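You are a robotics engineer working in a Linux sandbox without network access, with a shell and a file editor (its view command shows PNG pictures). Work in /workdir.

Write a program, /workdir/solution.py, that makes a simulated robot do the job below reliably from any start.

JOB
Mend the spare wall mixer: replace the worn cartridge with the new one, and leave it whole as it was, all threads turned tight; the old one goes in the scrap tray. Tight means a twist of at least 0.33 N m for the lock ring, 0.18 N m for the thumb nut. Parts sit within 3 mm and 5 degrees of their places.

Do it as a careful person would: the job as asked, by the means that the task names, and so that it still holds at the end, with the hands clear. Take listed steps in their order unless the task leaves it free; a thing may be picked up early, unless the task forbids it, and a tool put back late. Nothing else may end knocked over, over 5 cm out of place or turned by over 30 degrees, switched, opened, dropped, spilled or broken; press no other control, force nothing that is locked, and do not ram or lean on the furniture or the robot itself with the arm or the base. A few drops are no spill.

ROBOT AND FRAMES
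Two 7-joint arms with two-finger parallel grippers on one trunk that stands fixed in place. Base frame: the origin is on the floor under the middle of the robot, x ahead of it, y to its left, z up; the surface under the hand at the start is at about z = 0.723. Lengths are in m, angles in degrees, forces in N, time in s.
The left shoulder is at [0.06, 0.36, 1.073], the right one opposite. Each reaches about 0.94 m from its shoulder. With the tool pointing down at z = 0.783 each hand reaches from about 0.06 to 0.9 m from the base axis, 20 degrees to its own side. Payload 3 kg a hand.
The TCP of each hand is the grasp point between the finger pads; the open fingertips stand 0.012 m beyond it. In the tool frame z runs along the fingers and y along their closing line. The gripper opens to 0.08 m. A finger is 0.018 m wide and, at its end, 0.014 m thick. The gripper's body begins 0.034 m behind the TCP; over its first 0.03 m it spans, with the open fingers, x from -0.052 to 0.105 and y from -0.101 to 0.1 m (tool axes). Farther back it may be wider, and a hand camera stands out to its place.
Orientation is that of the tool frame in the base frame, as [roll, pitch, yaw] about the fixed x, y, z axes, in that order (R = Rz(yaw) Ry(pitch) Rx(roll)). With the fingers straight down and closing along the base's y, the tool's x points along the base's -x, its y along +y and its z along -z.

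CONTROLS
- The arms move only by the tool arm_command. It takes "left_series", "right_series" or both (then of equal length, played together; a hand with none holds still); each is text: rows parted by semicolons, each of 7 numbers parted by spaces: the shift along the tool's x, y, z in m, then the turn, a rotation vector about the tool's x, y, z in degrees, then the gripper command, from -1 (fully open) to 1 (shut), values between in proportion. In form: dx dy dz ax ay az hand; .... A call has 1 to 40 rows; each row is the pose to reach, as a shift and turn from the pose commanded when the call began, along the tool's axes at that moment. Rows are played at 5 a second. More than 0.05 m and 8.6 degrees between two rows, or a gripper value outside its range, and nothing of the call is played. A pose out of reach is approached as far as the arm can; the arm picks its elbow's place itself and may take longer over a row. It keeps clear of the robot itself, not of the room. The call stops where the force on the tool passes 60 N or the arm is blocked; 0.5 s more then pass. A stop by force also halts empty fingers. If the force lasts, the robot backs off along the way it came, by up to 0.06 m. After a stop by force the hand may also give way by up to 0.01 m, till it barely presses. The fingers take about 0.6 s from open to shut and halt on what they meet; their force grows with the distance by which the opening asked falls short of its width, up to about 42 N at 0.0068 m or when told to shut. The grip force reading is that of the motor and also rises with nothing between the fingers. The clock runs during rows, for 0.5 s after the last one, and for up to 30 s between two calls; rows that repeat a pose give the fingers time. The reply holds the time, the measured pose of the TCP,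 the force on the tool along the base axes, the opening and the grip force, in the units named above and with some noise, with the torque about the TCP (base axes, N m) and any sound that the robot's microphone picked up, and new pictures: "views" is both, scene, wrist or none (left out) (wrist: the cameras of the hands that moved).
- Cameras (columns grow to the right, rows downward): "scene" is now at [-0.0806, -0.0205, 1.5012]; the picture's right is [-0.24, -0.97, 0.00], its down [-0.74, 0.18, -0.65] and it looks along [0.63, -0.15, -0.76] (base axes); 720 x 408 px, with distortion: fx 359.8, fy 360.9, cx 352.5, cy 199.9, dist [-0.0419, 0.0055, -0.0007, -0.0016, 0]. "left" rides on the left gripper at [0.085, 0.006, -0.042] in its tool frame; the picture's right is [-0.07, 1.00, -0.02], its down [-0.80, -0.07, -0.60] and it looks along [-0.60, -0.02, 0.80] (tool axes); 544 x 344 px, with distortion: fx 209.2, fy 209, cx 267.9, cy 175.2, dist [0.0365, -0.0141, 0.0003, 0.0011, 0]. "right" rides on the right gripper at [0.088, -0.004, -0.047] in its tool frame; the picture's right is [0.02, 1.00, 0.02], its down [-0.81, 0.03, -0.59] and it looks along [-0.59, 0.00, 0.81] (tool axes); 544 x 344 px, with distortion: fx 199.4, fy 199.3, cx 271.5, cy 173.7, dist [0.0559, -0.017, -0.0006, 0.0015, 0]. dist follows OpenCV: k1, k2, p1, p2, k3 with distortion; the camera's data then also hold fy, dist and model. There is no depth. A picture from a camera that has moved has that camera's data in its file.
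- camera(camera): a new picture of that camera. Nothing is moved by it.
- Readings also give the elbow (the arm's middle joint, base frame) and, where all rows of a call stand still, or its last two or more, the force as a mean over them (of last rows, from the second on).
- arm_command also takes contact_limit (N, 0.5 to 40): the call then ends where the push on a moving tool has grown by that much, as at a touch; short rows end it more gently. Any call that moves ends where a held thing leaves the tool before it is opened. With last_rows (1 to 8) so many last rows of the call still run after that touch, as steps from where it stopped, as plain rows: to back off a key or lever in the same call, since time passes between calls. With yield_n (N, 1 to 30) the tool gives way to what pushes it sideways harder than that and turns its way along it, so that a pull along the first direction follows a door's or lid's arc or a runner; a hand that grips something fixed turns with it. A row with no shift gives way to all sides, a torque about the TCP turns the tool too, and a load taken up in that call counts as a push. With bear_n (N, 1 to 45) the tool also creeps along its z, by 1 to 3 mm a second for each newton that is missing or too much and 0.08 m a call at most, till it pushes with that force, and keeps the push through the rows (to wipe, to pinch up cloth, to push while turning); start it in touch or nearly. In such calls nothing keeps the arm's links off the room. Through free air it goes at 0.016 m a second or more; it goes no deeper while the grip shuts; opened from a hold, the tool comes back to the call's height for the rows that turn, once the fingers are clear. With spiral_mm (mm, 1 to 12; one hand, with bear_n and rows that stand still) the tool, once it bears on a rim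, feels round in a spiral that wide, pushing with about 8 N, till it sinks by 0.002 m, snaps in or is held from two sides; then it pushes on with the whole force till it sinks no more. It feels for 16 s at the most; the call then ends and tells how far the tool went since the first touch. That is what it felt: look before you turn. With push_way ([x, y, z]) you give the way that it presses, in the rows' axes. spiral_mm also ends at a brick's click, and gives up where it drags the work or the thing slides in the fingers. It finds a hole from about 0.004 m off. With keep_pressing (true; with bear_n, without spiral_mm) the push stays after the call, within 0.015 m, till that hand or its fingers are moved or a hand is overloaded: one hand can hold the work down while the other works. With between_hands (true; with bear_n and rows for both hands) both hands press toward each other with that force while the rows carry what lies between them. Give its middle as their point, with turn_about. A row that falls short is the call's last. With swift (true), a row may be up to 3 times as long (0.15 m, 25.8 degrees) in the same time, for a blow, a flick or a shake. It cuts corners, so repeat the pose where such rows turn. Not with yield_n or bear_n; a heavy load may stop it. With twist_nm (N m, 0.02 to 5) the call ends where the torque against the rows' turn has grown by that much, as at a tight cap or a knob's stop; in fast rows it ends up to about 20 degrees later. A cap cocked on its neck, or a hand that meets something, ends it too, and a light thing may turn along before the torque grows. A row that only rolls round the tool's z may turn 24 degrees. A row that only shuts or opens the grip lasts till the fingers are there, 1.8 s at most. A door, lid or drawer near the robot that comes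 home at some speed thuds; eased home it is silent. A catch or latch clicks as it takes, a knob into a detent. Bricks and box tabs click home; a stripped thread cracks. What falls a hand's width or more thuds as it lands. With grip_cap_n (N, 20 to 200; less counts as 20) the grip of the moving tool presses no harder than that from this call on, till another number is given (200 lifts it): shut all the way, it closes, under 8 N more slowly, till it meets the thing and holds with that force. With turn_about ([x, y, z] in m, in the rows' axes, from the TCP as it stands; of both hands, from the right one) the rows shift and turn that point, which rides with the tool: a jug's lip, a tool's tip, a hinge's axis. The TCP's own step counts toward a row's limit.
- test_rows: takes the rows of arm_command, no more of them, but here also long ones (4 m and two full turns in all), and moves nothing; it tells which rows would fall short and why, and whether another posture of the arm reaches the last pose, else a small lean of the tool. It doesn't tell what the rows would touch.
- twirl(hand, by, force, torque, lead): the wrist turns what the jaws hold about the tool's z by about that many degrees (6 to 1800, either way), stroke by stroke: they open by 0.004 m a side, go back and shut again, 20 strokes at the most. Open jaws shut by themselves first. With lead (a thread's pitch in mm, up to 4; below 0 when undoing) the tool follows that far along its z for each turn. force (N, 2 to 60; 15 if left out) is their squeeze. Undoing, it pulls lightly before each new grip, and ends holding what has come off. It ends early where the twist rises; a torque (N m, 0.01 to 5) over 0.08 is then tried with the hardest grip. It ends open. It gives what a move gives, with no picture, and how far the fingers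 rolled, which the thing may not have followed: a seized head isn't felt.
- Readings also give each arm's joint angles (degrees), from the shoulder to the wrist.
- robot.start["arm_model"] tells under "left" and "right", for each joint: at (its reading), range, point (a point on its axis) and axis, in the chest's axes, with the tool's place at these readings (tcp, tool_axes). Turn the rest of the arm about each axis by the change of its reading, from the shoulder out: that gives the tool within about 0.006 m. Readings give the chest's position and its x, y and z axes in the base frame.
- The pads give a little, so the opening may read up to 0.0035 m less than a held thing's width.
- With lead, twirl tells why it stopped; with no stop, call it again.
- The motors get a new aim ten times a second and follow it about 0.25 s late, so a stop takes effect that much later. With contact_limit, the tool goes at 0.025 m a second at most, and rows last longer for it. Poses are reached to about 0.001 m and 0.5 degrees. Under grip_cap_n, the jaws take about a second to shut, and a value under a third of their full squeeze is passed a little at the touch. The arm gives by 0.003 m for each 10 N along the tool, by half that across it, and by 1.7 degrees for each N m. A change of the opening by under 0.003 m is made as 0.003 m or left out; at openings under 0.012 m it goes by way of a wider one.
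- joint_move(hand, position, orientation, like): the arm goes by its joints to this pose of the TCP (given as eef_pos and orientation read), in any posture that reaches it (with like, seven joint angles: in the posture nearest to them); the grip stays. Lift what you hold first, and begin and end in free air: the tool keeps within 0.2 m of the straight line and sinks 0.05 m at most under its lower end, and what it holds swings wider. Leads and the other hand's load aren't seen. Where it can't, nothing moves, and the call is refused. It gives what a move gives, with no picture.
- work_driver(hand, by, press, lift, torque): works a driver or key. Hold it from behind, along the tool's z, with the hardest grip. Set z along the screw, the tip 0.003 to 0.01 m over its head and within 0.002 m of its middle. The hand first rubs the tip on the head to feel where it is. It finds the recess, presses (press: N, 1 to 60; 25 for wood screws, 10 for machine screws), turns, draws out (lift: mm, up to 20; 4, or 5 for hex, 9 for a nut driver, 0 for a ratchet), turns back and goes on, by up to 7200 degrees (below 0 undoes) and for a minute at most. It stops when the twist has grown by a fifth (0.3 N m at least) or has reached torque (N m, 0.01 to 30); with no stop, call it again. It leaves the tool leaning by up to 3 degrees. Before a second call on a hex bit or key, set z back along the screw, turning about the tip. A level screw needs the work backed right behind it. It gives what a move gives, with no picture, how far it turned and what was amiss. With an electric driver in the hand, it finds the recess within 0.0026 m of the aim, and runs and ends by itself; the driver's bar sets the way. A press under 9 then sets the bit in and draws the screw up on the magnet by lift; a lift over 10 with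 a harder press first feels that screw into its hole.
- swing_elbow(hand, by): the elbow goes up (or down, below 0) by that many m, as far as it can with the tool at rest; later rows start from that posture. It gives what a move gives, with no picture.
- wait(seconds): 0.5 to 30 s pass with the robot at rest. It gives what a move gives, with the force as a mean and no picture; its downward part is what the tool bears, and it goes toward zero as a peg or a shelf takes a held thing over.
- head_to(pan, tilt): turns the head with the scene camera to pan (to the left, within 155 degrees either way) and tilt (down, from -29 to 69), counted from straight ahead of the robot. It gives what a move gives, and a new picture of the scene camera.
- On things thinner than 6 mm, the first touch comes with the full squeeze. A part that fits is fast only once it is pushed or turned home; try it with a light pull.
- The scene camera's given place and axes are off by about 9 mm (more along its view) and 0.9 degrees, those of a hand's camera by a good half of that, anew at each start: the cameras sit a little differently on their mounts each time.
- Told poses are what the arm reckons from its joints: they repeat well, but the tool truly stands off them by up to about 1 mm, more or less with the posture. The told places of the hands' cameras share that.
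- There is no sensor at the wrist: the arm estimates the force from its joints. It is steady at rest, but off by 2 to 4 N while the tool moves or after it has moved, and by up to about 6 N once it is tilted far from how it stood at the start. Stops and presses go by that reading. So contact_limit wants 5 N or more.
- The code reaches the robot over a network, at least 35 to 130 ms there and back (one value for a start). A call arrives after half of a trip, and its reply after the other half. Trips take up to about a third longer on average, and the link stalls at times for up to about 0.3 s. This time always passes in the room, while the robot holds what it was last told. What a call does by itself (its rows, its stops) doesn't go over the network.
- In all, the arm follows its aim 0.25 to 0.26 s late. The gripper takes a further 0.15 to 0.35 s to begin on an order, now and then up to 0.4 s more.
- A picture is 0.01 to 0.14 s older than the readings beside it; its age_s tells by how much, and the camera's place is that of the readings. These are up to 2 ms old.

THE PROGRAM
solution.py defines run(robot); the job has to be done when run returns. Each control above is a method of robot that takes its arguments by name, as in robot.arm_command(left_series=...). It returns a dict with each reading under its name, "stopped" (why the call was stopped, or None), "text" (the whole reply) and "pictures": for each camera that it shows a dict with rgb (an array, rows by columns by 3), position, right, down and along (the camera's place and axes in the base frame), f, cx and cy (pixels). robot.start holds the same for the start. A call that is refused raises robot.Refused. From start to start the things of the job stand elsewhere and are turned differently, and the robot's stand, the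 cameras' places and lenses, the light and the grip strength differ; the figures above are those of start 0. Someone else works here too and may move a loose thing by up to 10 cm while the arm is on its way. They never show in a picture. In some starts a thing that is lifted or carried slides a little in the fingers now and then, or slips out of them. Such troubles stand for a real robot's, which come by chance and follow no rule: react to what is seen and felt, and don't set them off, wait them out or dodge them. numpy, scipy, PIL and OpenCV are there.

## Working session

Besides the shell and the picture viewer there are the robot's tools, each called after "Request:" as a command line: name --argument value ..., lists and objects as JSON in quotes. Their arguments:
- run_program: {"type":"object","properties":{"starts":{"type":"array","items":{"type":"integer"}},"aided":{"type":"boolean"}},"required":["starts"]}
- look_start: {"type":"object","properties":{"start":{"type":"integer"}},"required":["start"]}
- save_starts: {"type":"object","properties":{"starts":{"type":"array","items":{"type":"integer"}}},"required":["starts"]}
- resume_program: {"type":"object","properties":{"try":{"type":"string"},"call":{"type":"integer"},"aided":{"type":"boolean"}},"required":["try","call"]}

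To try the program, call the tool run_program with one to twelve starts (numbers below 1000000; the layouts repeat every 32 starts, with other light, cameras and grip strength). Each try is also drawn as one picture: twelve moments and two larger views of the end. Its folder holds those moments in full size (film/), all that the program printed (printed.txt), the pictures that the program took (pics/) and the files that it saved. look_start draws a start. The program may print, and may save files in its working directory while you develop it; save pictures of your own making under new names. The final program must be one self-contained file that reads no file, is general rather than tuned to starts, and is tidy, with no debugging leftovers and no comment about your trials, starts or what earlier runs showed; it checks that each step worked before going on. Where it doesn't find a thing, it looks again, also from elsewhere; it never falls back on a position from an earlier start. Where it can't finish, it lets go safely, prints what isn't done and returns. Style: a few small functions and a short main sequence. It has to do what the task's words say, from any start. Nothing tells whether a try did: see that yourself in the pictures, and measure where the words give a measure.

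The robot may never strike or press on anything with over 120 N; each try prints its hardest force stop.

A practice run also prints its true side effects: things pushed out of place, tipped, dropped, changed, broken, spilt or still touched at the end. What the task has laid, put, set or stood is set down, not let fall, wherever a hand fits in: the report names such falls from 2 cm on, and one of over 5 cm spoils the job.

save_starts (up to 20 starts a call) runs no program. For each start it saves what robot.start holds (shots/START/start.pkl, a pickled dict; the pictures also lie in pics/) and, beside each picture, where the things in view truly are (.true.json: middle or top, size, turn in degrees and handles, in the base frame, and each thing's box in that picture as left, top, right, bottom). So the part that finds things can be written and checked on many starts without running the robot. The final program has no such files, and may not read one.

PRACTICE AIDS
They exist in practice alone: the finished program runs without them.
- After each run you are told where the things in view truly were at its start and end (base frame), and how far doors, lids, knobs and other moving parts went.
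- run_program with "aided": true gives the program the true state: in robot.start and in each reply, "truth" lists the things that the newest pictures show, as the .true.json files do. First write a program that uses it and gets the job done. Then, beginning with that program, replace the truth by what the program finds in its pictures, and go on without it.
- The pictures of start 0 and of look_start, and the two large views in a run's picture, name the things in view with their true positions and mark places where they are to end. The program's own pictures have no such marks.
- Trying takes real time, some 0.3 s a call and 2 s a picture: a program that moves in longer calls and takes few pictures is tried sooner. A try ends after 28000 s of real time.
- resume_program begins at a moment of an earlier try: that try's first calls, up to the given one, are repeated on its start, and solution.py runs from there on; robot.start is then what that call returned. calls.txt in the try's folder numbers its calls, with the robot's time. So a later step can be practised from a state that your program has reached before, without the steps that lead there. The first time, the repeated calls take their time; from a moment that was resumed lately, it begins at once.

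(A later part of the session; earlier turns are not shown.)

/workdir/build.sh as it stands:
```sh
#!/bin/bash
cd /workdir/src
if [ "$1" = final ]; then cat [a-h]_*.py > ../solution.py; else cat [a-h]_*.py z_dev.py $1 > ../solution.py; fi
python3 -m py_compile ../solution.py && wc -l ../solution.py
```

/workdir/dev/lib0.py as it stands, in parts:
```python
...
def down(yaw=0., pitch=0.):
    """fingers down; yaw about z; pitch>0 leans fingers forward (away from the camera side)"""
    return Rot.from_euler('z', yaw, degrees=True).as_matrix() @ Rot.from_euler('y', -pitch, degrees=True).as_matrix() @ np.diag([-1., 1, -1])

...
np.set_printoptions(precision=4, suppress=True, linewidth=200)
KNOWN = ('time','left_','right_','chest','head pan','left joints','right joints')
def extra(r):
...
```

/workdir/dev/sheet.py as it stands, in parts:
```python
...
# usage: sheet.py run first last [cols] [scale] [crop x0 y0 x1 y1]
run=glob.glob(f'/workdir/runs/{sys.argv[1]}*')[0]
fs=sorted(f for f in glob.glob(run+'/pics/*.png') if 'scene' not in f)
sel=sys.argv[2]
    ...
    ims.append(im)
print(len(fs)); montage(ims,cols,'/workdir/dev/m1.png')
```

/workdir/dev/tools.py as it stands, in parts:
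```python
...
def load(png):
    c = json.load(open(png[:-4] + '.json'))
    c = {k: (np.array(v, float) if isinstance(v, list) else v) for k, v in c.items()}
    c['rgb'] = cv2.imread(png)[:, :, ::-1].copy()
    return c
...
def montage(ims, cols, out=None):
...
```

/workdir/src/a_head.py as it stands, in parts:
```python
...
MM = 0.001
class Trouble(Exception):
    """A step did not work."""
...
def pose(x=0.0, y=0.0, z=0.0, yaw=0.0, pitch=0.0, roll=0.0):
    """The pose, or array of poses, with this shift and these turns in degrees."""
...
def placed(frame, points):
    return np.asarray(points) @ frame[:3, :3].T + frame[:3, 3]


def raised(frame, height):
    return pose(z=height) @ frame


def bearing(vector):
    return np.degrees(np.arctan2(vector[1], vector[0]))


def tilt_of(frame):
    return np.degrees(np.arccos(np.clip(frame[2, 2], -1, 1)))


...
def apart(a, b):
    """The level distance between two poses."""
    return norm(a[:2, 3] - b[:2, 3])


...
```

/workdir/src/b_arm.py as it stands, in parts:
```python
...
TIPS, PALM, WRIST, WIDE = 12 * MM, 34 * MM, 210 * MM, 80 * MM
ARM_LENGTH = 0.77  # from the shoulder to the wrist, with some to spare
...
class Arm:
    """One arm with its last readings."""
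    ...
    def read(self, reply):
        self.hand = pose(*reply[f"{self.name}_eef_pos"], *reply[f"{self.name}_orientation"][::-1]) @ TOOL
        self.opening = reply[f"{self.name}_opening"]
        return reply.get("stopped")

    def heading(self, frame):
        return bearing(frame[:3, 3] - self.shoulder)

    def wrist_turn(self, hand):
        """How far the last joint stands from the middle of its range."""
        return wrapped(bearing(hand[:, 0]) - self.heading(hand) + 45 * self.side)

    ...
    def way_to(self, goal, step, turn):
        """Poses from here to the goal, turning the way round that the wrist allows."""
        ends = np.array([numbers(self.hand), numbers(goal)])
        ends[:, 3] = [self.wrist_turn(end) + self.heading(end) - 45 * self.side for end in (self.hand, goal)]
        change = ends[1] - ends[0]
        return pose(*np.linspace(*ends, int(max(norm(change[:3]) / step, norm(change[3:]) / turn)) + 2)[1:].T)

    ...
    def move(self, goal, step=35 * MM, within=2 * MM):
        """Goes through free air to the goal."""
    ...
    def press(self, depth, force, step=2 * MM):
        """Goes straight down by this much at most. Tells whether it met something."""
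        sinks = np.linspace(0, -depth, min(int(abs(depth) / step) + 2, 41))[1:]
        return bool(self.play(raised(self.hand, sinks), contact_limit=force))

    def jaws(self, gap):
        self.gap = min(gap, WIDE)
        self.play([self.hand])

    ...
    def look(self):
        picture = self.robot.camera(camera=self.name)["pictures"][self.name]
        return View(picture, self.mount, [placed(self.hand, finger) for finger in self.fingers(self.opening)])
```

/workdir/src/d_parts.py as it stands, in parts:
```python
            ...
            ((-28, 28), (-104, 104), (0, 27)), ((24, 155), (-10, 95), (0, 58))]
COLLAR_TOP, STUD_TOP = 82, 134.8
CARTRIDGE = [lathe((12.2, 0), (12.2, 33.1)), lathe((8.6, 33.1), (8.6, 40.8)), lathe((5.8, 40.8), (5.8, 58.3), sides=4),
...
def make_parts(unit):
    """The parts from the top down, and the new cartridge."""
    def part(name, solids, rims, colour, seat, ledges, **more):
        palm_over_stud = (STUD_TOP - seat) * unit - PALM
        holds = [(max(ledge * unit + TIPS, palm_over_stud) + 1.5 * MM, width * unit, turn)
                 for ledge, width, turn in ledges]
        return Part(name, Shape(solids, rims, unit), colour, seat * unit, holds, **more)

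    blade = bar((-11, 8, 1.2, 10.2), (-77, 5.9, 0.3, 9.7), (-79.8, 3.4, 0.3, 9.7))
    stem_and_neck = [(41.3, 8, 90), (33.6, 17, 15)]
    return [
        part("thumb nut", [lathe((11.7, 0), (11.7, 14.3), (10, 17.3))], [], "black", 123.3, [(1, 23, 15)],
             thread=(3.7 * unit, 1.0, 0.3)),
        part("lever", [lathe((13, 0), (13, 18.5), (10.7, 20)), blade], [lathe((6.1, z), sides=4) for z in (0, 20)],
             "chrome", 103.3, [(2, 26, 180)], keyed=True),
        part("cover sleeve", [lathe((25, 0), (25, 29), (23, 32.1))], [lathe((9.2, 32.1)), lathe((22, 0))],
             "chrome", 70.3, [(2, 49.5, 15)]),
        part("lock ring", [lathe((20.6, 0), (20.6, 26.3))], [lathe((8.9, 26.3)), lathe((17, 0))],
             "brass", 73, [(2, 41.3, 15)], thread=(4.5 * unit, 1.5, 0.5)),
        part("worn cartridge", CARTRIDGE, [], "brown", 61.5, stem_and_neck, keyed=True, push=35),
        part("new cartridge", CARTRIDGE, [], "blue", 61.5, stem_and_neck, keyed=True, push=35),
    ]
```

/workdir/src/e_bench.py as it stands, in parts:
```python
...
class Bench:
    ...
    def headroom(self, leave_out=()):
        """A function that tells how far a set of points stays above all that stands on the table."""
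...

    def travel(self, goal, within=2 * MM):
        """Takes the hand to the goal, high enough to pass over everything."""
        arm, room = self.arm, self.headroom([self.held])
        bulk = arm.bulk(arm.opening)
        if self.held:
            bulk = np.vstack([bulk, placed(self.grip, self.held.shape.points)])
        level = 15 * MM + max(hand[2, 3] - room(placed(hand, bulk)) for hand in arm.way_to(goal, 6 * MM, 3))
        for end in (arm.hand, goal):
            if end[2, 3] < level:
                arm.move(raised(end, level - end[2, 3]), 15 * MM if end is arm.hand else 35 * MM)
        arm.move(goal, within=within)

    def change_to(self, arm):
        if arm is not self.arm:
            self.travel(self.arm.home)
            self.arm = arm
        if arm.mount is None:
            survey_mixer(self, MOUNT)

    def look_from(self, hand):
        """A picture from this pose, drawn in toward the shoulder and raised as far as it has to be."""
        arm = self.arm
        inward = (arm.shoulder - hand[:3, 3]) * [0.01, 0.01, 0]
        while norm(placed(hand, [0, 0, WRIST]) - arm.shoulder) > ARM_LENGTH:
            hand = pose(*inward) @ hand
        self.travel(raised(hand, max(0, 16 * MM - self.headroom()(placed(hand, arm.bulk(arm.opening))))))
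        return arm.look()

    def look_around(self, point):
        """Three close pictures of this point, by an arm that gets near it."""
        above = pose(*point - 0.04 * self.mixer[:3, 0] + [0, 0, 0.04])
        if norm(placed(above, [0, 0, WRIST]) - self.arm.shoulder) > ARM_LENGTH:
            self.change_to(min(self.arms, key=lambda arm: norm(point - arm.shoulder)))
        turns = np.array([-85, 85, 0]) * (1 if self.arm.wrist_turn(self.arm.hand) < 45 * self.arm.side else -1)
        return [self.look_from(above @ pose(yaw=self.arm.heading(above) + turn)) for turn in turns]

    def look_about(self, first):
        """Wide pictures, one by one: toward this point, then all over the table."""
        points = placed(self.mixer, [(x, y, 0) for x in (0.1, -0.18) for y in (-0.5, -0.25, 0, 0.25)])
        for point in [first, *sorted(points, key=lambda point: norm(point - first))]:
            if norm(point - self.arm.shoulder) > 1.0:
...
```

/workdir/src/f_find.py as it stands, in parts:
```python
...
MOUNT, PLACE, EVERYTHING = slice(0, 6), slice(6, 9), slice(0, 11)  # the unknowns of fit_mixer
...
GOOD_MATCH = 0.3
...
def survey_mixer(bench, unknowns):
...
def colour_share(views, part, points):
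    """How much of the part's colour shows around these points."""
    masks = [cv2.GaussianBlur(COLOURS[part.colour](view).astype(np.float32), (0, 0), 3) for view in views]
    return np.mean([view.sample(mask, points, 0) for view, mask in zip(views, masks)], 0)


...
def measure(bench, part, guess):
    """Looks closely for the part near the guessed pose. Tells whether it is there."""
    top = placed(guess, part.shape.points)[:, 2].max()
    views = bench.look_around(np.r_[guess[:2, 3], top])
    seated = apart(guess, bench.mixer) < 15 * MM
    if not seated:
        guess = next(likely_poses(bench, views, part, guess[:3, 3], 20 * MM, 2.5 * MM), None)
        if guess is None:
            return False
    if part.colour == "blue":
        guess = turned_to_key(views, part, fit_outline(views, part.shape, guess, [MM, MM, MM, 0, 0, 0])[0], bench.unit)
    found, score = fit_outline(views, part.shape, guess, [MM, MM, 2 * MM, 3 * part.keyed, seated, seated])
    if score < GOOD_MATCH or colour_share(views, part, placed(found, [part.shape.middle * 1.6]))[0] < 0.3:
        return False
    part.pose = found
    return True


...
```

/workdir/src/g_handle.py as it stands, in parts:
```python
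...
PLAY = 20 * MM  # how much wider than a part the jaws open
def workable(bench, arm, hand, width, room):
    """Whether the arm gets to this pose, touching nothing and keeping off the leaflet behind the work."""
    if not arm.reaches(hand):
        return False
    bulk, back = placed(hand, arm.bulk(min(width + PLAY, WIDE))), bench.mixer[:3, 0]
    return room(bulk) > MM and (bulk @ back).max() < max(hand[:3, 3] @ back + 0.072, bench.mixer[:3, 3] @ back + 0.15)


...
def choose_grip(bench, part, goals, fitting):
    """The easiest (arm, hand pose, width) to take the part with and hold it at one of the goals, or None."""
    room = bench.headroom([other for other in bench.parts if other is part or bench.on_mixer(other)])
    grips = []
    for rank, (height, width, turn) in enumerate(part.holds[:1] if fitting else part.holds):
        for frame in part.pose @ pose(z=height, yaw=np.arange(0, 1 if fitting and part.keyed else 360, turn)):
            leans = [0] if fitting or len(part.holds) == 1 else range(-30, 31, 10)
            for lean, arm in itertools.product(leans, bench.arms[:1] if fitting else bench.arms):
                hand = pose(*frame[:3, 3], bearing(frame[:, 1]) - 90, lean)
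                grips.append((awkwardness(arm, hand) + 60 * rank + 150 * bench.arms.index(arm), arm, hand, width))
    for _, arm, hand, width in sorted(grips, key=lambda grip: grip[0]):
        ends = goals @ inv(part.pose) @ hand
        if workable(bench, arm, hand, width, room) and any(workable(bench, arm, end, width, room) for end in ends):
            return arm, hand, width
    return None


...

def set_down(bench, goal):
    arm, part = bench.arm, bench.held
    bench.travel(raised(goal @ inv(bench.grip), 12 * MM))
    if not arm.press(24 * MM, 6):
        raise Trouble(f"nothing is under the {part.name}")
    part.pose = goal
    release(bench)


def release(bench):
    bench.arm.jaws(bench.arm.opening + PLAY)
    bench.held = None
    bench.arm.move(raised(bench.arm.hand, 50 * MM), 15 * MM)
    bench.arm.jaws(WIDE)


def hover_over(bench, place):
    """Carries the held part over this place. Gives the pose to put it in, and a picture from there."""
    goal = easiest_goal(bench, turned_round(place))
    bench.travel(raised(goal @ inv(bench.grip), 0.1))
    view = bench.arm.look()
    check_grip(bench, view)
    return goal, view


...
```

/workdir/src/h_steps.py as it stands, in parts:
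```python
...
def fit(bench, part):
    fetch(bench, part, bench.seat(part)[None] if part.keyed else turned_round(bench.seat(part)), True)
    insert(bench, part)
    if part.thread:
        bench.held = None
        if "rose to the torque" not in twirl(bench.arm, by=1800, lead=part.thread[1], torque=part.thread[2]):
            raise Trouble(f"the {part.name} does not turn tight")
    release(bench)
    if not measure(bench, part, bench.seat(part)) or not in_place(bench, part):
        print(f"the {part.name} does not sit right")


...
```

```bash
cd /workdir/runs; cut -c1-230 014_start0/log.txt; echo; cut -c1-230 014_start15/log.txt | tail -32; echo; cut -c1-230 014_start1/log.txt | sed -n 8,52p
```

```text
  15   20.4 fit_mixer -> True [646.78, 49.49, 723.24, -5.72] s 1.009 mount [-7.3 -2.5  1.9 -6.  -1.8 -1. ] 
  17   23.6 spot_tray -> [ 613.6 -292.   723.2   -5.7] true [[0.615, -0.297, 0.737], -96.0] 
  17   23.6 locate new cartridge
  30   40.0  fit_outline -> new cartridge x3 0.50 at [-87.3 -69.8   0.8   5.7   0.    0. ] moved [-0.2 -0.3  0.8  0.   0.   0. ] TRUE@30 [-87.4 -68.6  -0.2] yaw -80 tilt 0 
  30   40.0  fit_outline -> new cartridge x3 0.54 at [-87.2 -69.9   0.9 -81.1   0.    0. ] moved [ 0.1 -0.   0.1 -2.8  0.   0. ] TRUE@30 [-87.4 -68.6  -0.2] yaw -80 tilt 0 
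  30   40.0  measure -> True 
  30   40.0 take_off thumb nut
  30   40.0  locate thumb nut
  38   55.6   fit_outline -> thumb nut x3 0.75 at [  0.1  -0.  124.8   0.    0.4   0.3] moved [ 0.1 -0.   0.4  0.   0.4  0.3] TRUE@38 [  0.3  -0.5 124.8] yaw 130 tilt 0 
  38   55.6   measure -> True 
  38   55.6  park thumb nut
  38   55.6   choose_grip -> left [  0.2  -0.1 139.3 -15.    0.    0. ] w 23.2 
  40   57.6   fit_outline -> thumb nut x1 0.69 at [ -0.8   0.1 124.8   0.    0.4   0.3] moved [-0.9  0.1 -0.  -0.   0.   0. ] TRUE@40 [  0.3  -0.5 124.8] yaw 130 tilt 0 
  42   61.5   . arm_command {'contact_limit': 10} z 139.7 open 42.8 F [2.2, 0.7, -0.8]  
  45   64.7   grasp -> opening 22.3 
  46  128.6   . twirl {'hand': 'left', 'force': 40, 'by': -1800, 'lead': -1.0, 'torque': 1.2} z 142.1 open 35.3 F [-0.3, 1.1, -1.1] -840.0 
  47  173.1   . twirl {'hand': 'left', 'force': 40, 'by': -1800, 'lead': -1.0, 'torque': 1.2} z 149.1 open 22.0 F [-0.2, 1.5, -0.1] -540.0 it has come off its thread and is still held
  48  174.7   . arm_command {'contact_limit': 40} z 167.4 open 22.0 F [0.4, -0.1, -1.0]  
  51  179.8   fit_outline -> thumb nut x1 0.65 at [-141.2   60.8   98.3    0.1    0.8    0.1] moved [-0.6  0.1 -1.5 -0.   0.8 -0. ] TRUE@51 [-141.5   60.7   98.8] yaw -59 tilt 1 
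  51  179.8   set_down [-140.   60.    0.    0.    0.    0.]
  54  184.6    . arm_command {'contact_limit': 6} z 16.0 open 22.0 F [0.4, 1.4, 0.0]  stopped in row 9 (left hand): TOUCH
  57  188.7 take_off lever
  57  188.7  locate lever
  65  202.8   fit_outline -> lever x3 0.43 at [  0.3  -0.  105.4  -0.   -3.8  -3.5] moved [ 0.3 -0.   1.2 -0.  -3.8 -3.5] TRUE@65 [-35.    0.   99.8] yaw -0 tilt 3 
  65  202.8   measure -> True 
  65  202.8  park lever
  65  202.8   choose_grip -> None 
  65  202.8   !! park there is no way to take the lever and put it down
  65  202.8  !! take_off there is no way to take the lever and put it down

  35   53.2  park thumb nut
  35   53.2   choose_grip -> left [ -0.2   0.9 148.9 -15.    0.    0. ] w 24.8 
  37   55.4   fit_outline -> thumb nut x1 0.69 at [ -0.4   0.6 134.3   0.    0.4  -0.4] moved [-0.1 -0.2 -0.  -0.   0.   0. ] TRUE@37 [ -0.9   0.2 134.8] yaw -147 tilt 0 
  39   59.1   . arm_command {'contact_limit': 10} z 148.3 open 45.0 F [0.0, 0.8, -0.6]  
  43   63.2   grasp -> opening 23.2 
  44  125.9   . twirl {'hand': 'left', 'force': 40, 'by': -1800, 'lead': -1.0, 'torque': 1.2} z 152.0 open 37.4 F [0.4, 0.6, 0.0] -800.0 
  45  158.4   . twirl {'hand': 'left', 'force': 40, 'by': -1800, 'lead': -1.0, 'torque': 1.2} z 158.1 open 23.4 F [0.0, 0.9, -0.4] -400.0 it has come off its thread and is still held
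  46  160.0   . arm_command {'contact_limit': 40} z 176.5 open 23.2 F [-0.1, 0.5, 0.1]  
  49  165.1   fit_outline -> thumb nut x1 0.70 at [-141.1   81.    99.3   -0.5   -0.     0.1] moved [-0.4  0.4 -0.5 -0.  -0.1  0.1] TRUE@49 [-141.7   80.2   99.8] yaw -150 tilt 0 
  49  165.1   set_down [-140.   80.    0.    0.    0.    0.]
  52  169.8    . arm_command {'contact_limit': 6} z 15.2 open 23.2 F [-0.2, 1.6, 0.0]  stopped in row 9 (left hand): TOUCH
  55  173.6 take_off lever
  55  173.6  locate lever
  63  187.2   fit_outline -> lever x3 0.44 at [  0.8   0.7 112.    0.2  -3.4  -1.2] moved [ 0.8  0.7  0.7  0.2 -3.4 -1.2] TRUE@63 [-37.6  -0.1 107.8] yaw -0 tilt 3 
  63  187.2   measure -> True 
  63  187.2  park lever
  63  187.2   choose_grip -> left [ -0.1   1.  127.6   0.1   0.    0. ] w 28.0 
  65  190.2   fit_outline -> lever x1 0.41 at [  0.7   0.1 112.    0.2  -3.4  -1.2] moved [-0.2 -0.6  0.  -0.   0.   0. ] TRUE@65 [-37.6  -0.1 107.8] yaw -0 tilt 3 
  67  194.1   . arm_command {'contact_limit': 10} z 128.1 open 48.1 F [-0.1, 0.7, -0.7]  
  71  198.2   grasp -> opening 27.5 
  72  200.7   . arm_command {'contact_limit': 40} z 168.3 open 27.5 F [0.3, 0.6, -1.4]  
  76  204.1   fit_outline -> lever x1 0.58 at [-140.4  -18.6  100.6  -30.3   -2.1    2.2] moved [-1.   0.5  1.3 -0.3 -2.   2.2] TRUE@76 [-172.1   -1.7   99.8] yaw -30 tilt 1 
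  76  204.1   set_down [-140.  -20.    0.  -30.    0.    0.]
  79  209.0    . arm_command {'contact_limit': 6} z 16.6 open 27.5 F [0.5, 1.8, 0.0]  stopped in row 9 (left hand): TOUCH
  82  212.6 take_off cover sleeve
  82  212.6  locate cover sleeve
  92  228.0   fit_outline -> cover sleeve x3 0.50 at [ 0.8  0.8 75.9 -0.  -1.1 -0.3] moved [ 0.8  0.8  0.2 -0.  -1.1 -0.3] TRUE@92 [-0.9  0.2 76.8] yaw -0 tilt 0 
  92  228.0   measure -> False 
  96  235.0   . arm_command {} z 116.4 open 79.6 F [-0.1, 0.3, 0.9]  stopped in row 3 (left hand): the force on the tool passed its limit at 60 N (the readings are from after the stop); the commanded pose is now the measured one
  96  235.0   !! measure the left arm stopped in row 3 (left hand): the force on the tool passed its limit at 60 N (the readings are from after the stop); the commanded pose is now the measured one
  96  235.0   !! locate the left arm stopped in row 3 (left hand): the force on the tool passed its limit at 60 N (the readings are from after the stop); the commanded pose is now the measured one
  96  235.0  !! take_off the left arm stopped in row 3 (left hand): the force on the tool passed its limit at 60 N (the readings are from after the stop); the commanded pose is now the measured one

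  47   62.5 take_off thumb nut
  47   62.5  locate thumb nut
  55   77.5   fit_outline -> thumb nut x3 0.56 at [  0.1  -0.1 139.6  -0.   -0.5   1.4] moved [ 0.1 -0.1  0.6 -0.  -0.5  1.4] TRUE@55 [ -0.2  -0.5 140.3] yaw 128 tilt 0 
  55   77.5   measure -> True 
  55   77.5  park thumb nut
  55   77.5   choose_grip -> left [ -0.   -0.4 154.2   0.    0.    0. ] w 25.9 
  60   88.8   fit_outline -> thumb nut x1 0.53 at [  0.5   0.2 139.6  -0.   -0.5   1.4] moved [ 0.5  0.3  0.  -0.   0.   0. ] TRUE@60 [ -0.2  -0.5 140.3] yaw 128 tilt 0 
  62   92.5   . arm_command {'contact_limit': 10} z 154.6 open 46.1 F [-0.3, 0.0, -1.1]  
  66   95.9   grasp -> opening 25.0 
  67  158.9   . twirl {'hand': 'left', 'force': 40, 'by': -1800, 'lead': -1.0, 'torque': 1.2} z 156.8 open 39.1 F [-0.4, -0.5, -0.9] -810.0 
  68  191.1   . twirl {'hand': 'left', 'force': 40, 'by': -1800, 'lead': -1.0, 'torque': 1.2} z 164.5 open 24.7 F [-1.1, -0.7, -0.2] -360.0 it has come off its thread and is still held
  69  192.7   . arm_command {'contact_limit': 40} z 183.1 open 24.7 F [0.2, 0.2, -2.3]  
  72  196.9   fit_outline -> thumb nut x1 0.60 at [-157.5   60.1   99.7    0.2   -0.9   -0.7] moved [ 1.5  0.2 -0.3 -0.  -0.6 -0.4] TRUE@72 [-158.2   60.1   99.3] yaw 132 tilt 1 
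  72  196.9   set_down [-160.   60.    0.    0.    0.    0.]
  75  201.5    . arm_command {'contact_limit': 6} z 15.5 open 24.7 F [-0.3, 0.5, 0.3]  stopped in row 9 (left hand): TOUCH
  78  205.0 take_off lever
  78  205.0  locate lever
  87  219.7   fit_outline -> lever x3 0.42 at [  0.9  -0.5 116.8   0.2  -3.2  -1.5] moved [ 0.9 -0.5  0.4  0.2 -3.2 -1.5] TRUE@87 [-38.1  -0.3 112.3] yaw -0 tilt 3 
  87  219.7   measure -> True 
  87  219.7  park lever
  87  219.7   choose_grip -> left [ -0.   -0.  132.5   0.1   0.    0. ] w 29.3 
  89  222.1   fit_outline -> lever x1 0.47 at [  0.9  -0.3 116.8   0.2  -3.2  -1.5] moved [ 0.   0.2 -0.   0.   0.   0. ] TRUE@89 [-38.1  -0.3 112.3] yaw -0 tilt 3 
  91  225.9   . arm_command {'contact_limit': 10} z 134.9 open 49.7 F [0.2, -1.1, 3.2]  
  95  229.9   grasp -> opening 28.6 
  96  232.7   . arm_command {'contact_limit': 40} z 168.6 open 28.6 F [-0.6, 0.7, -2.7]  
 100  236.2   fit_outline -> lever x1 0.48 at [-161.4  -41.6  101.9    0.1    0.1   -0.2] moved [-0.8 -0.3  1.1 -0.1  0.1 -0.4] TRUE@100 [-199.   -41.5  100.3] yaw -0 tilt 4 
 100  236.2   set_down [-160.  -40.    0.    0.    0.    0.]
 103  241.5    . arm_command {'contact_limit': 6} z 18.5 open 28.6 F [-0.9, -0.5, -0.8]  stopped in row 9 (left hand): TOUCH
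 106  245.2 take_off cover sleeve
 106  245.2  locate cover sleeve
 115  259.8   fit_outline -> cover sleeve x3 0.48 at [ 1.2 -0.1 78.7 -0.  -1.4 -0.2] moved [ 1.2 -0.1 -0.6 -0.  -1.4 -0.2] TRUE@115 [-0.2 -0.5 79.3] yaw -0 tilt 0 
 115  259.8   measure -> False 
 128  278.7   fit_outline -> cover sleeve x3 0.15 at [219.3 171.1  -1.9  11.9   0.    0. ] moved [ 4.2 -1.1 -1.9  0.   0.   0. ] TRUE@128 [-0.2 -0.5 79.3] yaw -0 tilt 0 
 128  278.7   measure -> False 
 142  303.9   fit_outline -> cover sleeve x3 0.11 at [244.6 -54.9  -1.3  11.9   0.    0. ] moved [ 0.7  1.5 -1.3  0.   0.   0. ] TRUE@142 [-0.2 -0.5 79.3] yaw -0 tilt 0 
 142  303.9   measure -> False 
 154  322.1   measure -> False 
 166  341.1   measure -> False 
 177  357.0   measure -> False 
 188  374.0   measure -> False 
 201  394.8   fit_outline -> cover sleeve x3 0.14 at [226.2  -1.1  -0.9  11.9   0.    0. ] moved [ 1.6  0.7 -0.9  0.   0.   0. ] TRUE@201 [-0.2 -0.5 79.3] yaw -0 tilt 0 
 201  394.8   measure -> False 
 209  408.3   measure -> False 
 221  434.1   measure -> False 
 230  449.3   fit_outline -> cover sleeve x3 0.12 at [162.9 285.2  -1.   11.9   0.    0. ] moved [ 1.2 -0.1 -1.   0.   0.   0. ] TRUE@230 [-0.2 -0.5 79.3] yaw -0 tilt 0 
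```

View /workdir/runs/014_start1/fits0.jpg

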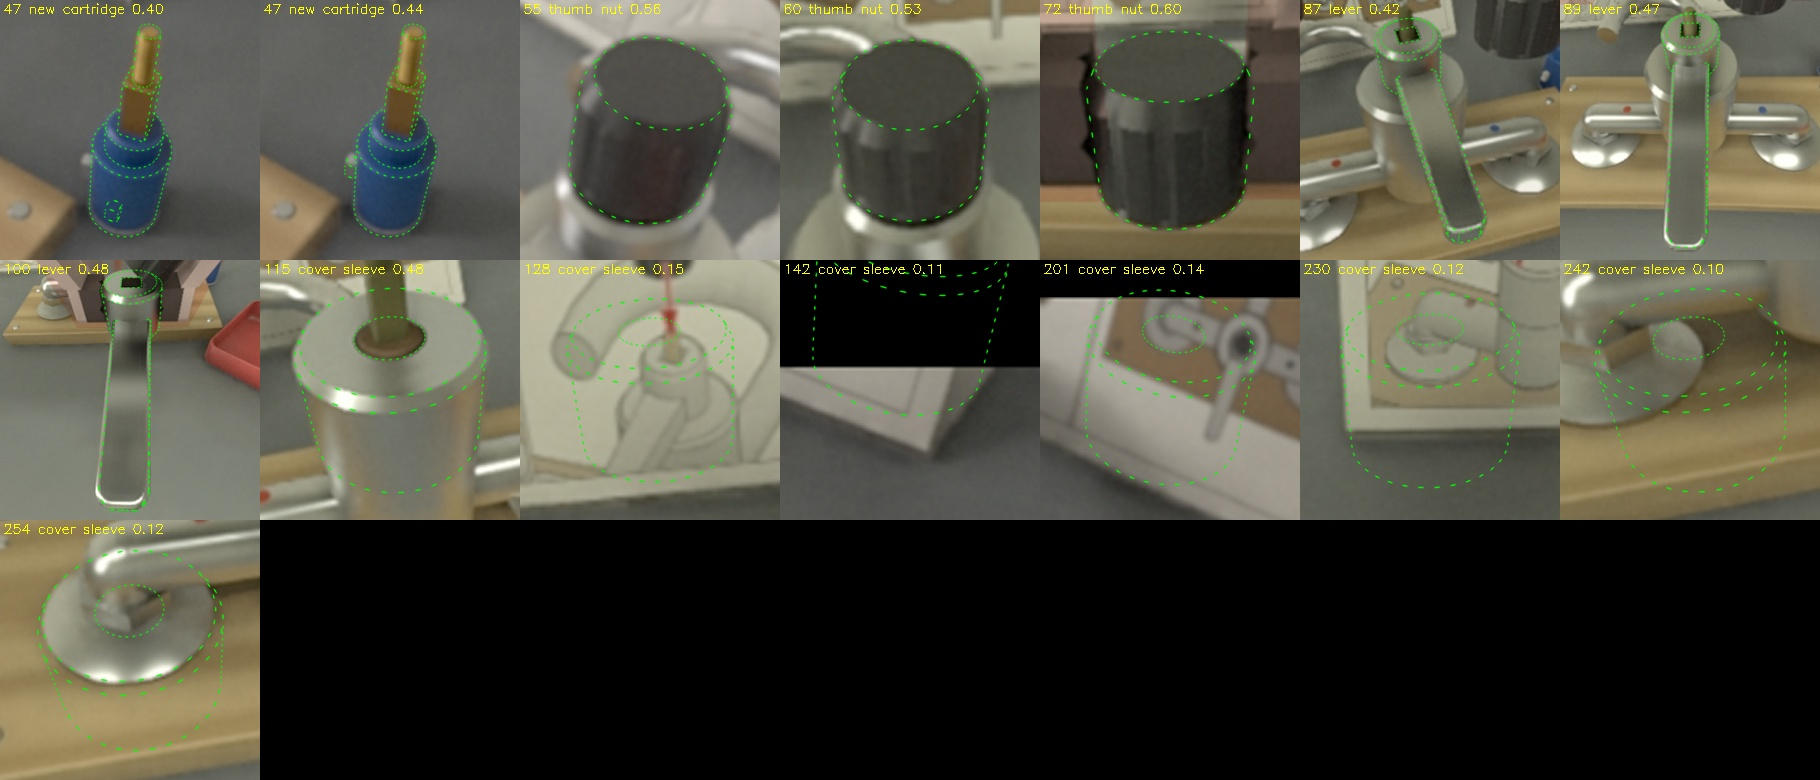

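```bash
cd /workdir/dev; cat > pic.py <<'E'
import sys
from tools import *
# usage: pic.py run n1,n2,.. [cols] [scale] [crop]
run=glob.glob(f'/workdir/runs/{sys.argv[1]}')[0]
fs={int(f.split('/')[-1].split('_')[0]):f for f in glob.glob(run+'/pics/*.png')}
sel=sys.argv[2]
ks=[k for k in sorted(fs) if int(sel.split(':')[0])<=k<=int(sel.split(':')[1])] if ':' in sel else [min(fs,key=lambda k:abs(k-int(x))) for x in sel.split(',')]
cols=int(sys.argv[3]) if len(sys.argv)>3 else 3
sc=float(sys.argv[4]) if len(sys.argv)>4 else 1
ims=[]
for k in ks:
    f=fs[k]; im=cv2.imread(f)[...,::-1]
    if 'scene' not in f: im=im[::-1,::-1]
    if len(sys.argv)>5:
        x0,y0,x1,y1=map(int,sys.argv[5:9]); im=im[y0:y1,x0:x1]
    im=cv2.resize(im,None,fx=sc,fy=sc,interpolation=cv2.INTER_CUBIC if sc>=1 else cv2.INTER_AREA)
    im=(255*(im/255.)**0.75).astype(np.uint8)
    cv2.putText(im,f.split('/')[-1][:-4],(3,14),0,0.5,(255,255,0),1); ims.append(im)
montage(ims,cols,'/workdir/dev/m1.png')
E
python3 pic.py 014_start1 72:115 4 0.8; grep -h "thumb nut" ../runs/014_start1/log.txt | tail -2 | cut -c1-100; python3 - <<'E'
import pickle
for c in pickle.load(open('../runs/014_start1/calls.pkl','rb'))[70:125]:
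    r=c[3]; t=[(x['centre'],x['tilt']) for x in r.get('truth') or [] if x['name']=='thumb nut']
    if t or c[0]<80: print(c[0],c[1],r.get('left_eef_pos'),r.get('left_opening'),r.get('left_grasp_force'),t,[l for l in r['text'].split('\n') if 'sound' in l or 'heard' in l])
E
```

```text
  60   88.8   fit_outline -> thumb nut x1 0.53 at [  0.5   0.2 139.6  -0.   -0.5   1.4] moved [ 0.5 
  72  196.9   fit_outline -> thumb nut x1 0.60 at [-157.5   60.1   99.7    0.2   -0.9   -0.7] moved 
71 arm_command [0.5691, 0.1151, 0.8406] 0.0247 47.5 [([0.569, 0.115, 0.835], 1)] []
72 camera None None None [([0.569, 0.115, 0.835], 1)] []
73 arm_command [0.5677, 0.1156, 0.7565] 0.0247 47.5 [([0.568, 0.115, 0.751], 1)] []
74 arm_command [0.5687, 0.1153, 0.7522] 0.0247 47.2 [([0.569, 0.115, 0.747], 1)] []
75 arm_command [0.5689, 0.115, 0.7412] 0.0247 47.2 [([0.569, 0.115, 0.736], 1)] []
76 arm_command [0.5689, 0.1151, 0.7412] 0.0446 0.1 [([0.567, 0.105, 0.736], 1)] []
77 arm_command [0.5683, 0.1153, 0.791] 0.0446 0.0 [([0.566, 0.105, 0.785], 2)] []
78 arm_command [0.5683, 0.1153, 0.7909] 0.0796 0.1 [([0.563, 0.088, 0.786], 2)] []
79 arm_command [0.5682, 0.1161, 0.9038] 0.0796 0.0 [([0.562, 0.089, 0.899], 2)] []
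80 arm_command [0.6723, 0.0313, 0.9035] 0.0796 0.0 [([0.695, 0.016, 0.898], 1)] []
81 camera None None None [([0.695, 0.015, 0.899], 1)] []
82 arm_command [0.6722, 0.0313, 0.9043] 0.0796 0.0 [([0.695, 0.016, 0.899], 1)] []
83 arm_command [0.6722, 0.0314, 0.9047] 0.0796 0.0 [([0.646, 0.039, 0.899], 1)] []
84 arm_command [0.6724, 0.0321, 0.9053] 0.0796 0.0 [([0.647, 0.043, 0.899], 1)] []
85 camera None None None [([0.647, 0.043, 0.899], 1)] []
86 arm_command [0.6722, 0.0316, 0.9039] 0.0796 0.0 [([0.659, 0.007, 0.898], 1)] []
87 camera None None None [([0.659, 0.007, 0.898], 1)] []
88 arm_command [0.7107, 0.0228, 0.8982] 0.0796 0.1 [([0.705, -0.004, 0.893], 1)] []
89 camera None None None [([0.705, -0.004, 0.892], 1)] []
90 arm_command [0.7107, 0.0232, 0.898] 0.0497 0.0 [([0.708, 0.011, 0.892], 1)] []
91 arm_command [0.7114, 0.023, 0.8606] 0.0497 0.1 [([0.708, 0.013, 0.881], 44)] []
92 arm_command [0.7117, 0.0224, 0.8601] 0.0497 0.1 [([0.708, 0.013, 0.88], 44)] []
93 arm_command [0.7117, 0.0222, 0.86] 0.0497 0.0 [([0.708, 0.013, 0.88], 44)] []
94 arm_command [0.7115, 0.0226, 0.86] 0.0497 0.1 [([0.708, 0.013, 0.88], 44)] []
95 arm_command [0.7112, 0.0234, 0.8603] 0.0286 48.0 [([0.708, 0.013, 0.88], 43)] []
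96 arm_command [0.7109, 0.0256, 0.8943] 0.0286 47.9 [([0.707, 0.015, 0.914], 42)] []
97 arm_command [0.7104, 0.0258, 0.9096] 0.0286 48.0 [([0.707, 0.015, 0.93], 42)] []
98 arm_command [0.5471, 0.0184, 0.9091] 0.0286 48.1 [([0.544, 0.007, 0.929], 44)] []
99 arm_command [0.5457, 0.0161, 0.8444] 0.0286 47.7 [([0.543, 0.005, 0.864], 44)] []
100 camera None None None [([0.543, 0.005, 0.864], 44)] []
101 arm_command [0.5469, 0.0173, 0.7583] 0.0286 48.7 [([0.544, 0.006, 0.778], 43)] []
102 arm_command [0.5468, 0.0175, 0.7559] 0.0286 48.0 [([0.544, 0.006, 0.776], 44)] []
103 arm_command [0.5474, 0.0168, 0.7442] 0.0286 47.9 [([0.545, 0.006, 0.764], 43)] []
104 arm_command [0.5466, 0.018, 0.7442] 0.0486 0.1 [([0.545, 0.013, 0.758], 0)] []
105 arm_command [0.5463, 0.0173, 0.7937] 0.0486 0.0 [([0.545, 0.013, 0.758], 0)] []
106 arm_command [0.5462, 0.0172, 0.7938] 0.0796 0.0 [([0.545, 0.013, 0.758], 0)] []
107 arm_command [0.5461, 0.0174, 0.904] 0.0796 0.0 [([0.545, 0.013, 0.758], 0)] []
108 arm_command [0.6727, 0.0311, 0.9045] 0.0796 0.0 [([0.545, 0.013, 0.758], 0)] []
109 camera None None None [([0.545, 0.013, 0.758], 0)] []
110 arm_command [0.6718, 0.0323, 0.9044] 0.0796 0.1 [([0.545, 0.013, 0.758], 0)] []
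111 arm_command [0.6719, 0.0319, 0.905] 0.0796 0.0 [([0.545, 0.013, 0.758], 0)] []
112 camera None None None [([0.545, 0.013, 0.758], 0)] []
113 arm_command [0.6725, 0.0309, 0.9036] 0.0796 0.0 [([0.545, 0.013, 0.758], 0)] []
114 arm_command [0.6724, 0.032, 0.8819] 0.0796 0.1 [([0.545, 0.013, 0.758], 0)] []
115 camera None None None [([0.545, 0.013, 0.758], 0)] []
116 arm_command [0.6727, 0.032, 0.9448] 0.0796 0.0 [([0.545, 0.013, 0.758], 0)] []
117 camera None None None [([0.545, 0.013, 0.758], 0)] []
118 arm_command [0.796, 0.1634, 0.9052] 0.0796 0.0 [([0.545, 0.013, 0.758], 0)] []
119 arm_command [0.7953, 0.1641, 0.8022] 0.0796 0.1 [([0.545, 0.013, 0.758], 0)] []
120 camera None None None [([0.545, 0.013, 0.758], 0)] []
121 arm_command [0.7954, 0.1642, 0.8217] 0.0796 0.2 [([0.545, 0.013, 0.758], 0)] []
122 arm_command [0.7957, 0.1644, 0.8215] 0.0796 0.0 [([0.545, 0.013, 0.758], 0)] []
123 arm_command [0.7956, 0.1629, 0.8217] 0.0796 0.0 [([0.545, 0.013, 0.758], 0)] []
124 arm_command [0.7951, 0.165, 0.8021] 0.0796 0.0 [([0.545, 0.013, 0.758], 0)] []
125 camera None None None [([0.545, 0.013, 0.758], 0)] []
```

View /workdir/dev/m1.png

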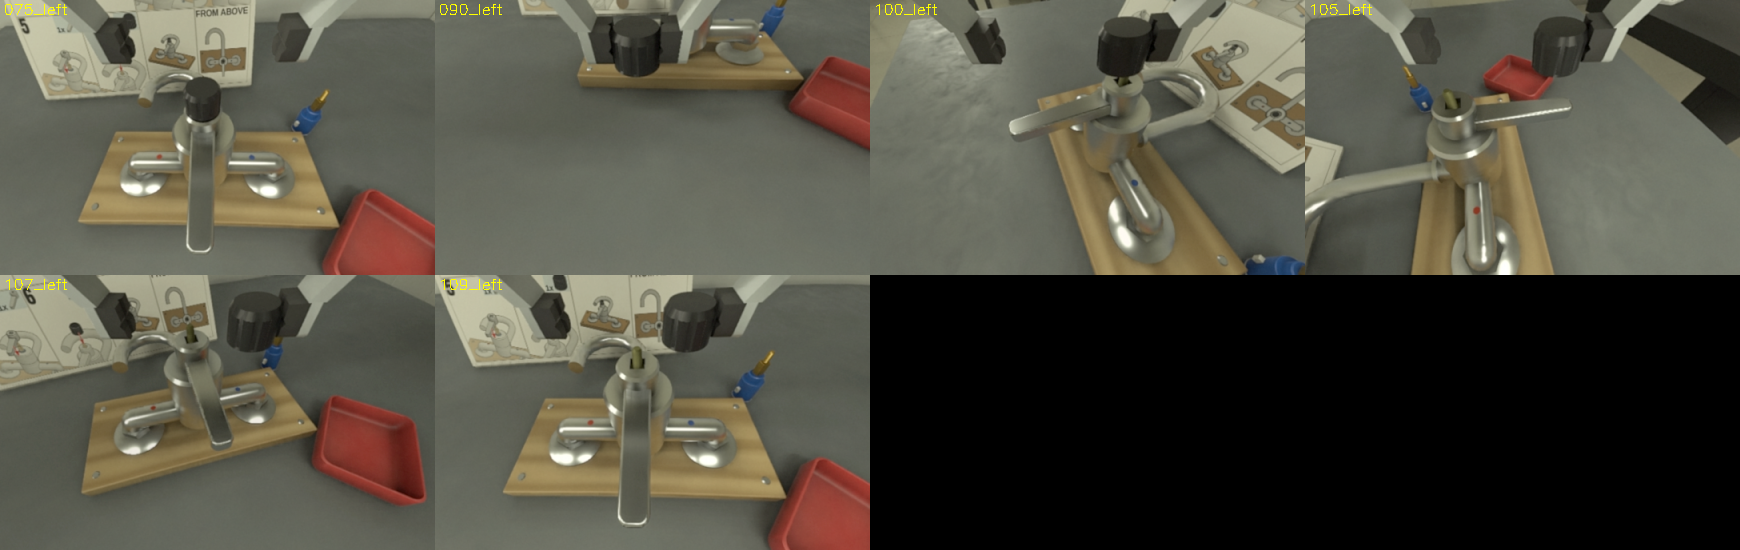

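```bash
cd /workdir/src; cat > x1.py <<'E'
def run(robot):
    a = Arm(robot, 'left'); a.gap = 0
    def show(tag):
        r = robot.camera(camera='left')
        print(tag, (a.hand[:3, 3] * 1000), round(a.opening * 1000, 1), [(x['centre'], x['tilt'], x['yaw']) for x in r['truth'] if x['name'] == 'thumb nut'])
    a.jaws(0.0446); show('open')
    robot.wait(seconds=2); a.jaws(0.06); show('wider')
    a.jaws(0); show('shut')
    a.jaws(0.0446); show('open')
    a.press(0.006, 8); show('pressed')
    a.move(raised(a.hand, 0.003)); a.jaws(0.06); show('wider')
    a.move(raised(a.hand, 0.03)); show('up')
E
../build.sh x1.py
```

```text
993 ../solution.py
```

Request:
resume_program --try "014_start1" --call 75 --aided true

```text
start 1: the program ran to its end; ended at 214 s after 16 calls; force stops 0; side effects: none; picture: runs/015_start1/film.png
truly, at the start (base frame, m): new cartridge middle [0.764, -0.144, 0.767], turned -176.0 degrees; cover sleeve middle [0.711, 0.023, 0.823], turned -102.0 degrees; mixer lever middle [0.674, 0.031, 0.852], turned -102.0 degrees; thumb nut middle [0.711, 0.023, 0.876], turned 26.0 degrees; scrap top [0.588, -0.141, 0.73], turned 125.0 degrees; scrap tray middle [0.588, -0.141, 0.74], turned 125.0 degrees
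truly, at the end (base frame, m): new cartridge middle [0.764, -0.144, 0.767], turned -176.0 degrees; cover sleeve middle [0.711, 0.023, 0.823], turned -102.0 degrees; mixer lever middle [0.674, 0.031, 0.852], turned -102.0 degrees; thumb nut middle [0.567, 0.106, 0.736], turned 32.0 degrees; scrap top [0.588, -0.141, 0.73], turned 125.0 degrees; scrap tray middle [0.588, -0.141, 0.74], turned 125.0 degrees; leaflet middle [1.002, 0.087, 0.854], turned -96.0 degrees
open [568.7 115.4 741. ] 44.6 [([0.567, 0.105, 0.736], 1, 31.0)]
wider [568.7 115.3 741. ] 59.6 [([0.565, 0.098, 0.736], 1, 31.0)]
shut [568.7 115.4 741. ] 24.5 [([0.568, 0.115, 0.736], 1, 31.0)]
open [568.7 115.3 741. ] 44.5 [([0.566, 0.105, 0.736], 1, 32.0)]
pressed [568.7 115.  739. ] 44.5 [([0.567, 0.106, 0.736], 0, 32.0)]
wider [568.4 115.3 742.1] 60.5 [([0.567, 0.106, 0.736], 0, 32.0)]
up [568.4 115.3 772. ] 60.5 [([0.567, 0.106, 0.736], 0, 32.0)]
```

```bash
cd /workdir/src; python3 - <<'E'
import pickle
for run in ('014_start1','014_start8'):
  for c in pickle.load(open(f'../runs/{run}/calls.pkl','rb'))[-5:-1]:
    r=c[3]; print(c[0],c[1],r.get('right_eef_pos'),r.get('right_orientation'),r.get('right_joint angles'),(c[2].get('right_series') or '').split(';')[-1],[l[:150] for l in r['text'].split('\n') if not l.startswith(('time','left_','right_','chest','head pan','left joints','right joints'))])
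import re
s=open('e_bench.py').read()
a=s.index('    def travel'); 
s=s[:a]+'''    def travel(self, goal, within=2 * MM):
        """Takes the hand to the goal, high enough to pass over everything, and feels its way down."""
        arm, room = self.arm, self.headroom([self.held])
        bulk = arm.bulk(arm.opening)
        if self.held:
            bulk = np.vstack([bulk, placed(self.grip, self.held.shape.points)])
        level = 15 * MM + max(hand[2, 3] - room(placed(hand, bulk)) for hand in arm.way_to(goal, 6 * MM, 3))
        if apart(arm.hand, goal) > 0.05:
            level = max(level, self.mixer[2, 3] + 0.11)
        if arm.hand[2, 3] < level - MM:
            arm.move(raised(arm.hand, level - arm.hand[2, 3]), 15 * MM)
        if goal[2, 3] < level - MM:
            arm.move(raised(goal, level - goal[2, 3]))
            if arm.press(level - goal[2, 3], 12, 5 * MM):
                raise Trouble("the hand met something on its way down")
        arm.move(goal, within=within)

    def change_to(self, arm):
        if arm is not self.arm:
            self.travel(self.arm.home)
            self.arm = arm
        if arm.mount is None:
            survey_mixer(self, MOUNT)

    def behind(self, points):
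        """How far points lie behind the end of the spout, where the leaflet may stand."""
        return placed(inv(self.mixer), points)[..., 0] - SPOUT_END * self.unit

    def drawn_in(self, hand):
        """The pose moved toward the robot until the hand is clear of the leaflet and within reach."""
        hand = pose(*-max(0, self.behind(hand[:3, 3]) + 0.115) * self.mixer[:3, 0]) @ hand
        inward = (self.arm.shoulder - hand[:3, 3]) * [0.01, 0.01, 0]
        while norm(placed(hand, [0, 0, WRIST]) - self.arm.shoulder) > ARM_LENGTH:
            hand = pose(*inward) @ hand
        return hand

    def look_from(self, hand):
        hand = self.drawn_in(hand)
        self.travel(raised(hand, max(0, 15 * MM - self.headroom()(placed(hand, self.arm.bulk(self.arm.opening))))))
        return self.arm.look()

    def look_around(self, point):
        """Three close pictures of this point, by an arm that gets near it."""
        if norm((point - self.arm.shoulder)[:2]) > ARM_LENGTH + 0.05:
            self.change_to(min(self.arms, key=lambda arm: norm(point - arm.shoulder)))
        above = self.drawn_in(raised(pose(*point), 0.04))
        turn = np.interp(apart(above, pose(*point)), [0.04, 0.2], [90, 40])
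        turn *= np.sign(self.arm.wrist_turn(self.arm.hand) - 45 * self.arm.side)
        return [self.look_from(above @ pose(yaw=self.arm.heading(above) + way * turn)) for way in (1, -1, 0)]

    def look_about(self, first):
        """Wide pictures, one by one: of this point, then of all the table."""
        points = placed(self.mixer, [(x, y, 0) for x in (0, -0.2) for y in (-0.5, -0.25, 0, 0.25)])
        for point in [first, *sorted(points, key=lambda point: norm(point - first))]:
            if norm((point - self.arm.shoulder)[:2]) > ARM_LENGTH + 0.15:
                self.change_to(min(self.arms, key=lambda arm: norm(point - arm.shoulder)))
            above = pose(*point[:2], self.mixer[2, 3] + 0.22, bearing(self.mixer[:, 0]))
            yield self.look_from(above @ pose(x=-0.04, pitch=15))


'''
open('e_bench.py','w').write(s)
s=open('d_parts.py').read()
s=s.replace("COLLAR_TOP, STUD_TOP = 82, 134.8","COLLAR_TOP, STUD_TOP, SPOUT_END = 82, 134.8, 150").replace("[(1, 23, 15)]","[(3, 23, 15)]").replace("[(2, 26, 180)]","[(3, 26, 180)]")
open('d_parts.py','w').write(s)
s=open('f_find.py').read()
s=s.replace("    if score < GOOD_MATCH or colour_share(views, part, placed(found, [part.shape.middle * 1.6]))[0] < 0.3:","    if score < GOOD_MATCH:")
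open('f_find.py','w').write(s)
s=open('g_handle.py').read()
s=s.replace('''    bulk, back = placed(hand, arm.bulk(min(width + PLAY, WIDE))), bench.mixer[:3, 0]
    return room(bulk) > MM and (bulk @ back).max() < max(hand[:3, 3] @ back + 0.072, bench.mixer[:3, 3] @ back + 0.15)
''','''    bulk = placed(hand, arm.bulk(min(width + PLAY, WIDE)))
    return room(bulk) > MM and bench.behind(bulk).max() < max(0, bench.behind(hand[:3, 3]) + 0.072)
''')
s=s.replace('''    grips = []
''','''    if tilt_of(part.pose) < 8:
        part.pose = pose(*part.middle, bearing(part.pose[:, 0])) @ pose(*-part.shape.middle)
    grips = []
''')
a=s.index('def set_down'); b=s.index('def hover_over')
s=s[:a]+'''def set_down(bench, goal):
    arm, part = bench.arm, bench.held
    for _ in range(3):
        bench.travel(raised(goal @ inv(bench.grip), 15 * MM))
        if not arm.press(30 * MM, 6):
            raise Trouble(f"nothing is under the {part.name}")
        arm.jaws(arm.opening + PLAY / 2)
        arm.press(3 * MM, 6, MM)  # strips off a light part that clings to a pad
        withdraw(arm)
        arm.jaws(0)
        if arm.opening < 3 * MM:
            bench.held, part.pose = None, goal
            return arm.jaws(WIDE)
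    raise Trouble(f"the {part.name} clings to the fingers")


def withdraw(arm):
    arm.jaws(arm.opening + PLAY / 2)
    arm.move(raised(arm.hand, 55 * MM), 15 * MM)


'''+s[b:]
open('g_handle.py','w').write(s)
s=open('h_steps.py').read()
s=s.replace('''    if part.thread:
        bench.held = None
''','''    bench.held = None
    if part.thread:
''').replace("    release(bench)\n","    withdraw(bench.arm)\n    bench.arm.jaws(WIDE)\n")
open('h_steps.py','w').write(s)
E
../build.sh; cd ../dev; python3 - <<'E'
s=open('pic.py').read()
s=s.replace("fs={int(f.split('/')[-1].split('_')[0]):f for f in glob.glob(run+'/pics/*.png')}","fs=picmap(run)")
open('pic.py','w').write(s)
open('tools.py','a').write('''
def picmap(run):
    ns=[c[0] for c in pickle.load(open(run+'/calls.pkl','rb')) if c[1] in('camera','head_to')]
    fs=sorted((f for f in glob.glob(run+'/pics/*.png')),key=lambda f:int(f.split('/')[-1].split('_')[0]))
    return dict(zip(ns[::-1],fs[::-1]))
''')
E
ls ../runs/014_start1/pics | head -8; ls ../runs/014_start1/pics/*.png | wc -l; python3 -c "
from tools import *
m=picmap('../runs/014_start1'); print(len(m), m[72], m[87])"
```

```text
290 camera None None None  ['taken']
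291 arm_command [0.2969, -0.3529, 0.8722] [-179.9, -7.6, 144.2] [-58.1, -87.0, 84.9, 173.6, 82.4, 94.9, -16.0]  0.16801 0.09155 0.19074 -6.10205 -13.81676 45.87290 -1.00000 ['right hand out of reach, approached as far as the arm can: row 5 (row 5: joint 4 at its end (1 is at the shoulder); short by 0.031 m and 6.0 degrees)']
292 arm_command [0.2958, -0.3511, 0.871] [-179.9, -7.3, 143.8] [-57.8, -98.7, 88.5, 173.8, 87.3, 105.8, -15.8]  0.10305 -0.00023 0.08475 -1.58460 -7.48334 22.37966 -1.00000 ['right hand out of reach, approached as far as the arm can: row 1 (row 1: joint 2, 4 at its end (1 is at the shoulder); short by 0.031 m and 5.0 degree']
293 arm_command [0.296, -0.3499, 0.871] [-179.9, -7.5, 143.8] [-57.8, -98.6, 88.4, 173.7, 87.2, 105.9, -15.7]  0.10170 -0.00183 0.08277 -1.50051 -7.19084 21.98250 -1.00000 ['right hand out of reach, approached as far as the arm can: row 1 (row 1: joint 2, 4 at its end (1 is at the shoulder); short by 0.032 m and 6.0 degree']
290 camera None None None  ['taken']
291 arm_command [0.3073, -0.3959, 0.8504] [179.6, -5.7, -118.9] [-60.4, -89.5, 95.3, 173.7, 89.9, 86.8, -115.0]  0.15040 0.21656 0.19316 15.18200 -9.08604 -113.69827 -1.00000 ['right hand out of reach, approached as far as the arm can: row 11 (row 11: joint 4 at its end (1 is at the shoulder); short by 0.01 m and 3.0 degrees)']
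292 arm_command [0.3071, -0.3927, 0.8486] [179.5, -5.3, -117.5] [-59.8, -88.1, 95.4, 173.9, 90.1, 85.7, -115.9]  -0.06044 0.08390 0.04406 2.31813 -5.34400 -38.86601 -1.00000 ['right hand out of reach, approached as far as the arm can: row 1 (row 1: joint 4 at its end (1 is at the shoulder); short by 0.016 m and 5.0 degrees)']
293 arm_command [0.3077, -0.3905, 0.8467] [179.1, -5.4, -116.4] [-59.9, -87.0, 95.5, 173.5, 89.8, 84.8, -116.6]  -0.05926 0.08079 0.04287 2.21516 -4.94627 -37.47461 -1.00000 ['right hand out of reach, approached as far as the arm can: row 1 (row 1: joint 4 at its end (1 is at the shoulder); short by 0.015 m and 5.0 degrees)']
1003 ../solution.py
000_left.json
000_left.png
000_right.json
000_right.png
000_scene.json
000_scene.png
003_left.json
003_left.png
92
89 ../runs/014_start1/pics/090_left.png ../runs/014_start1/pics/107_left.png
```

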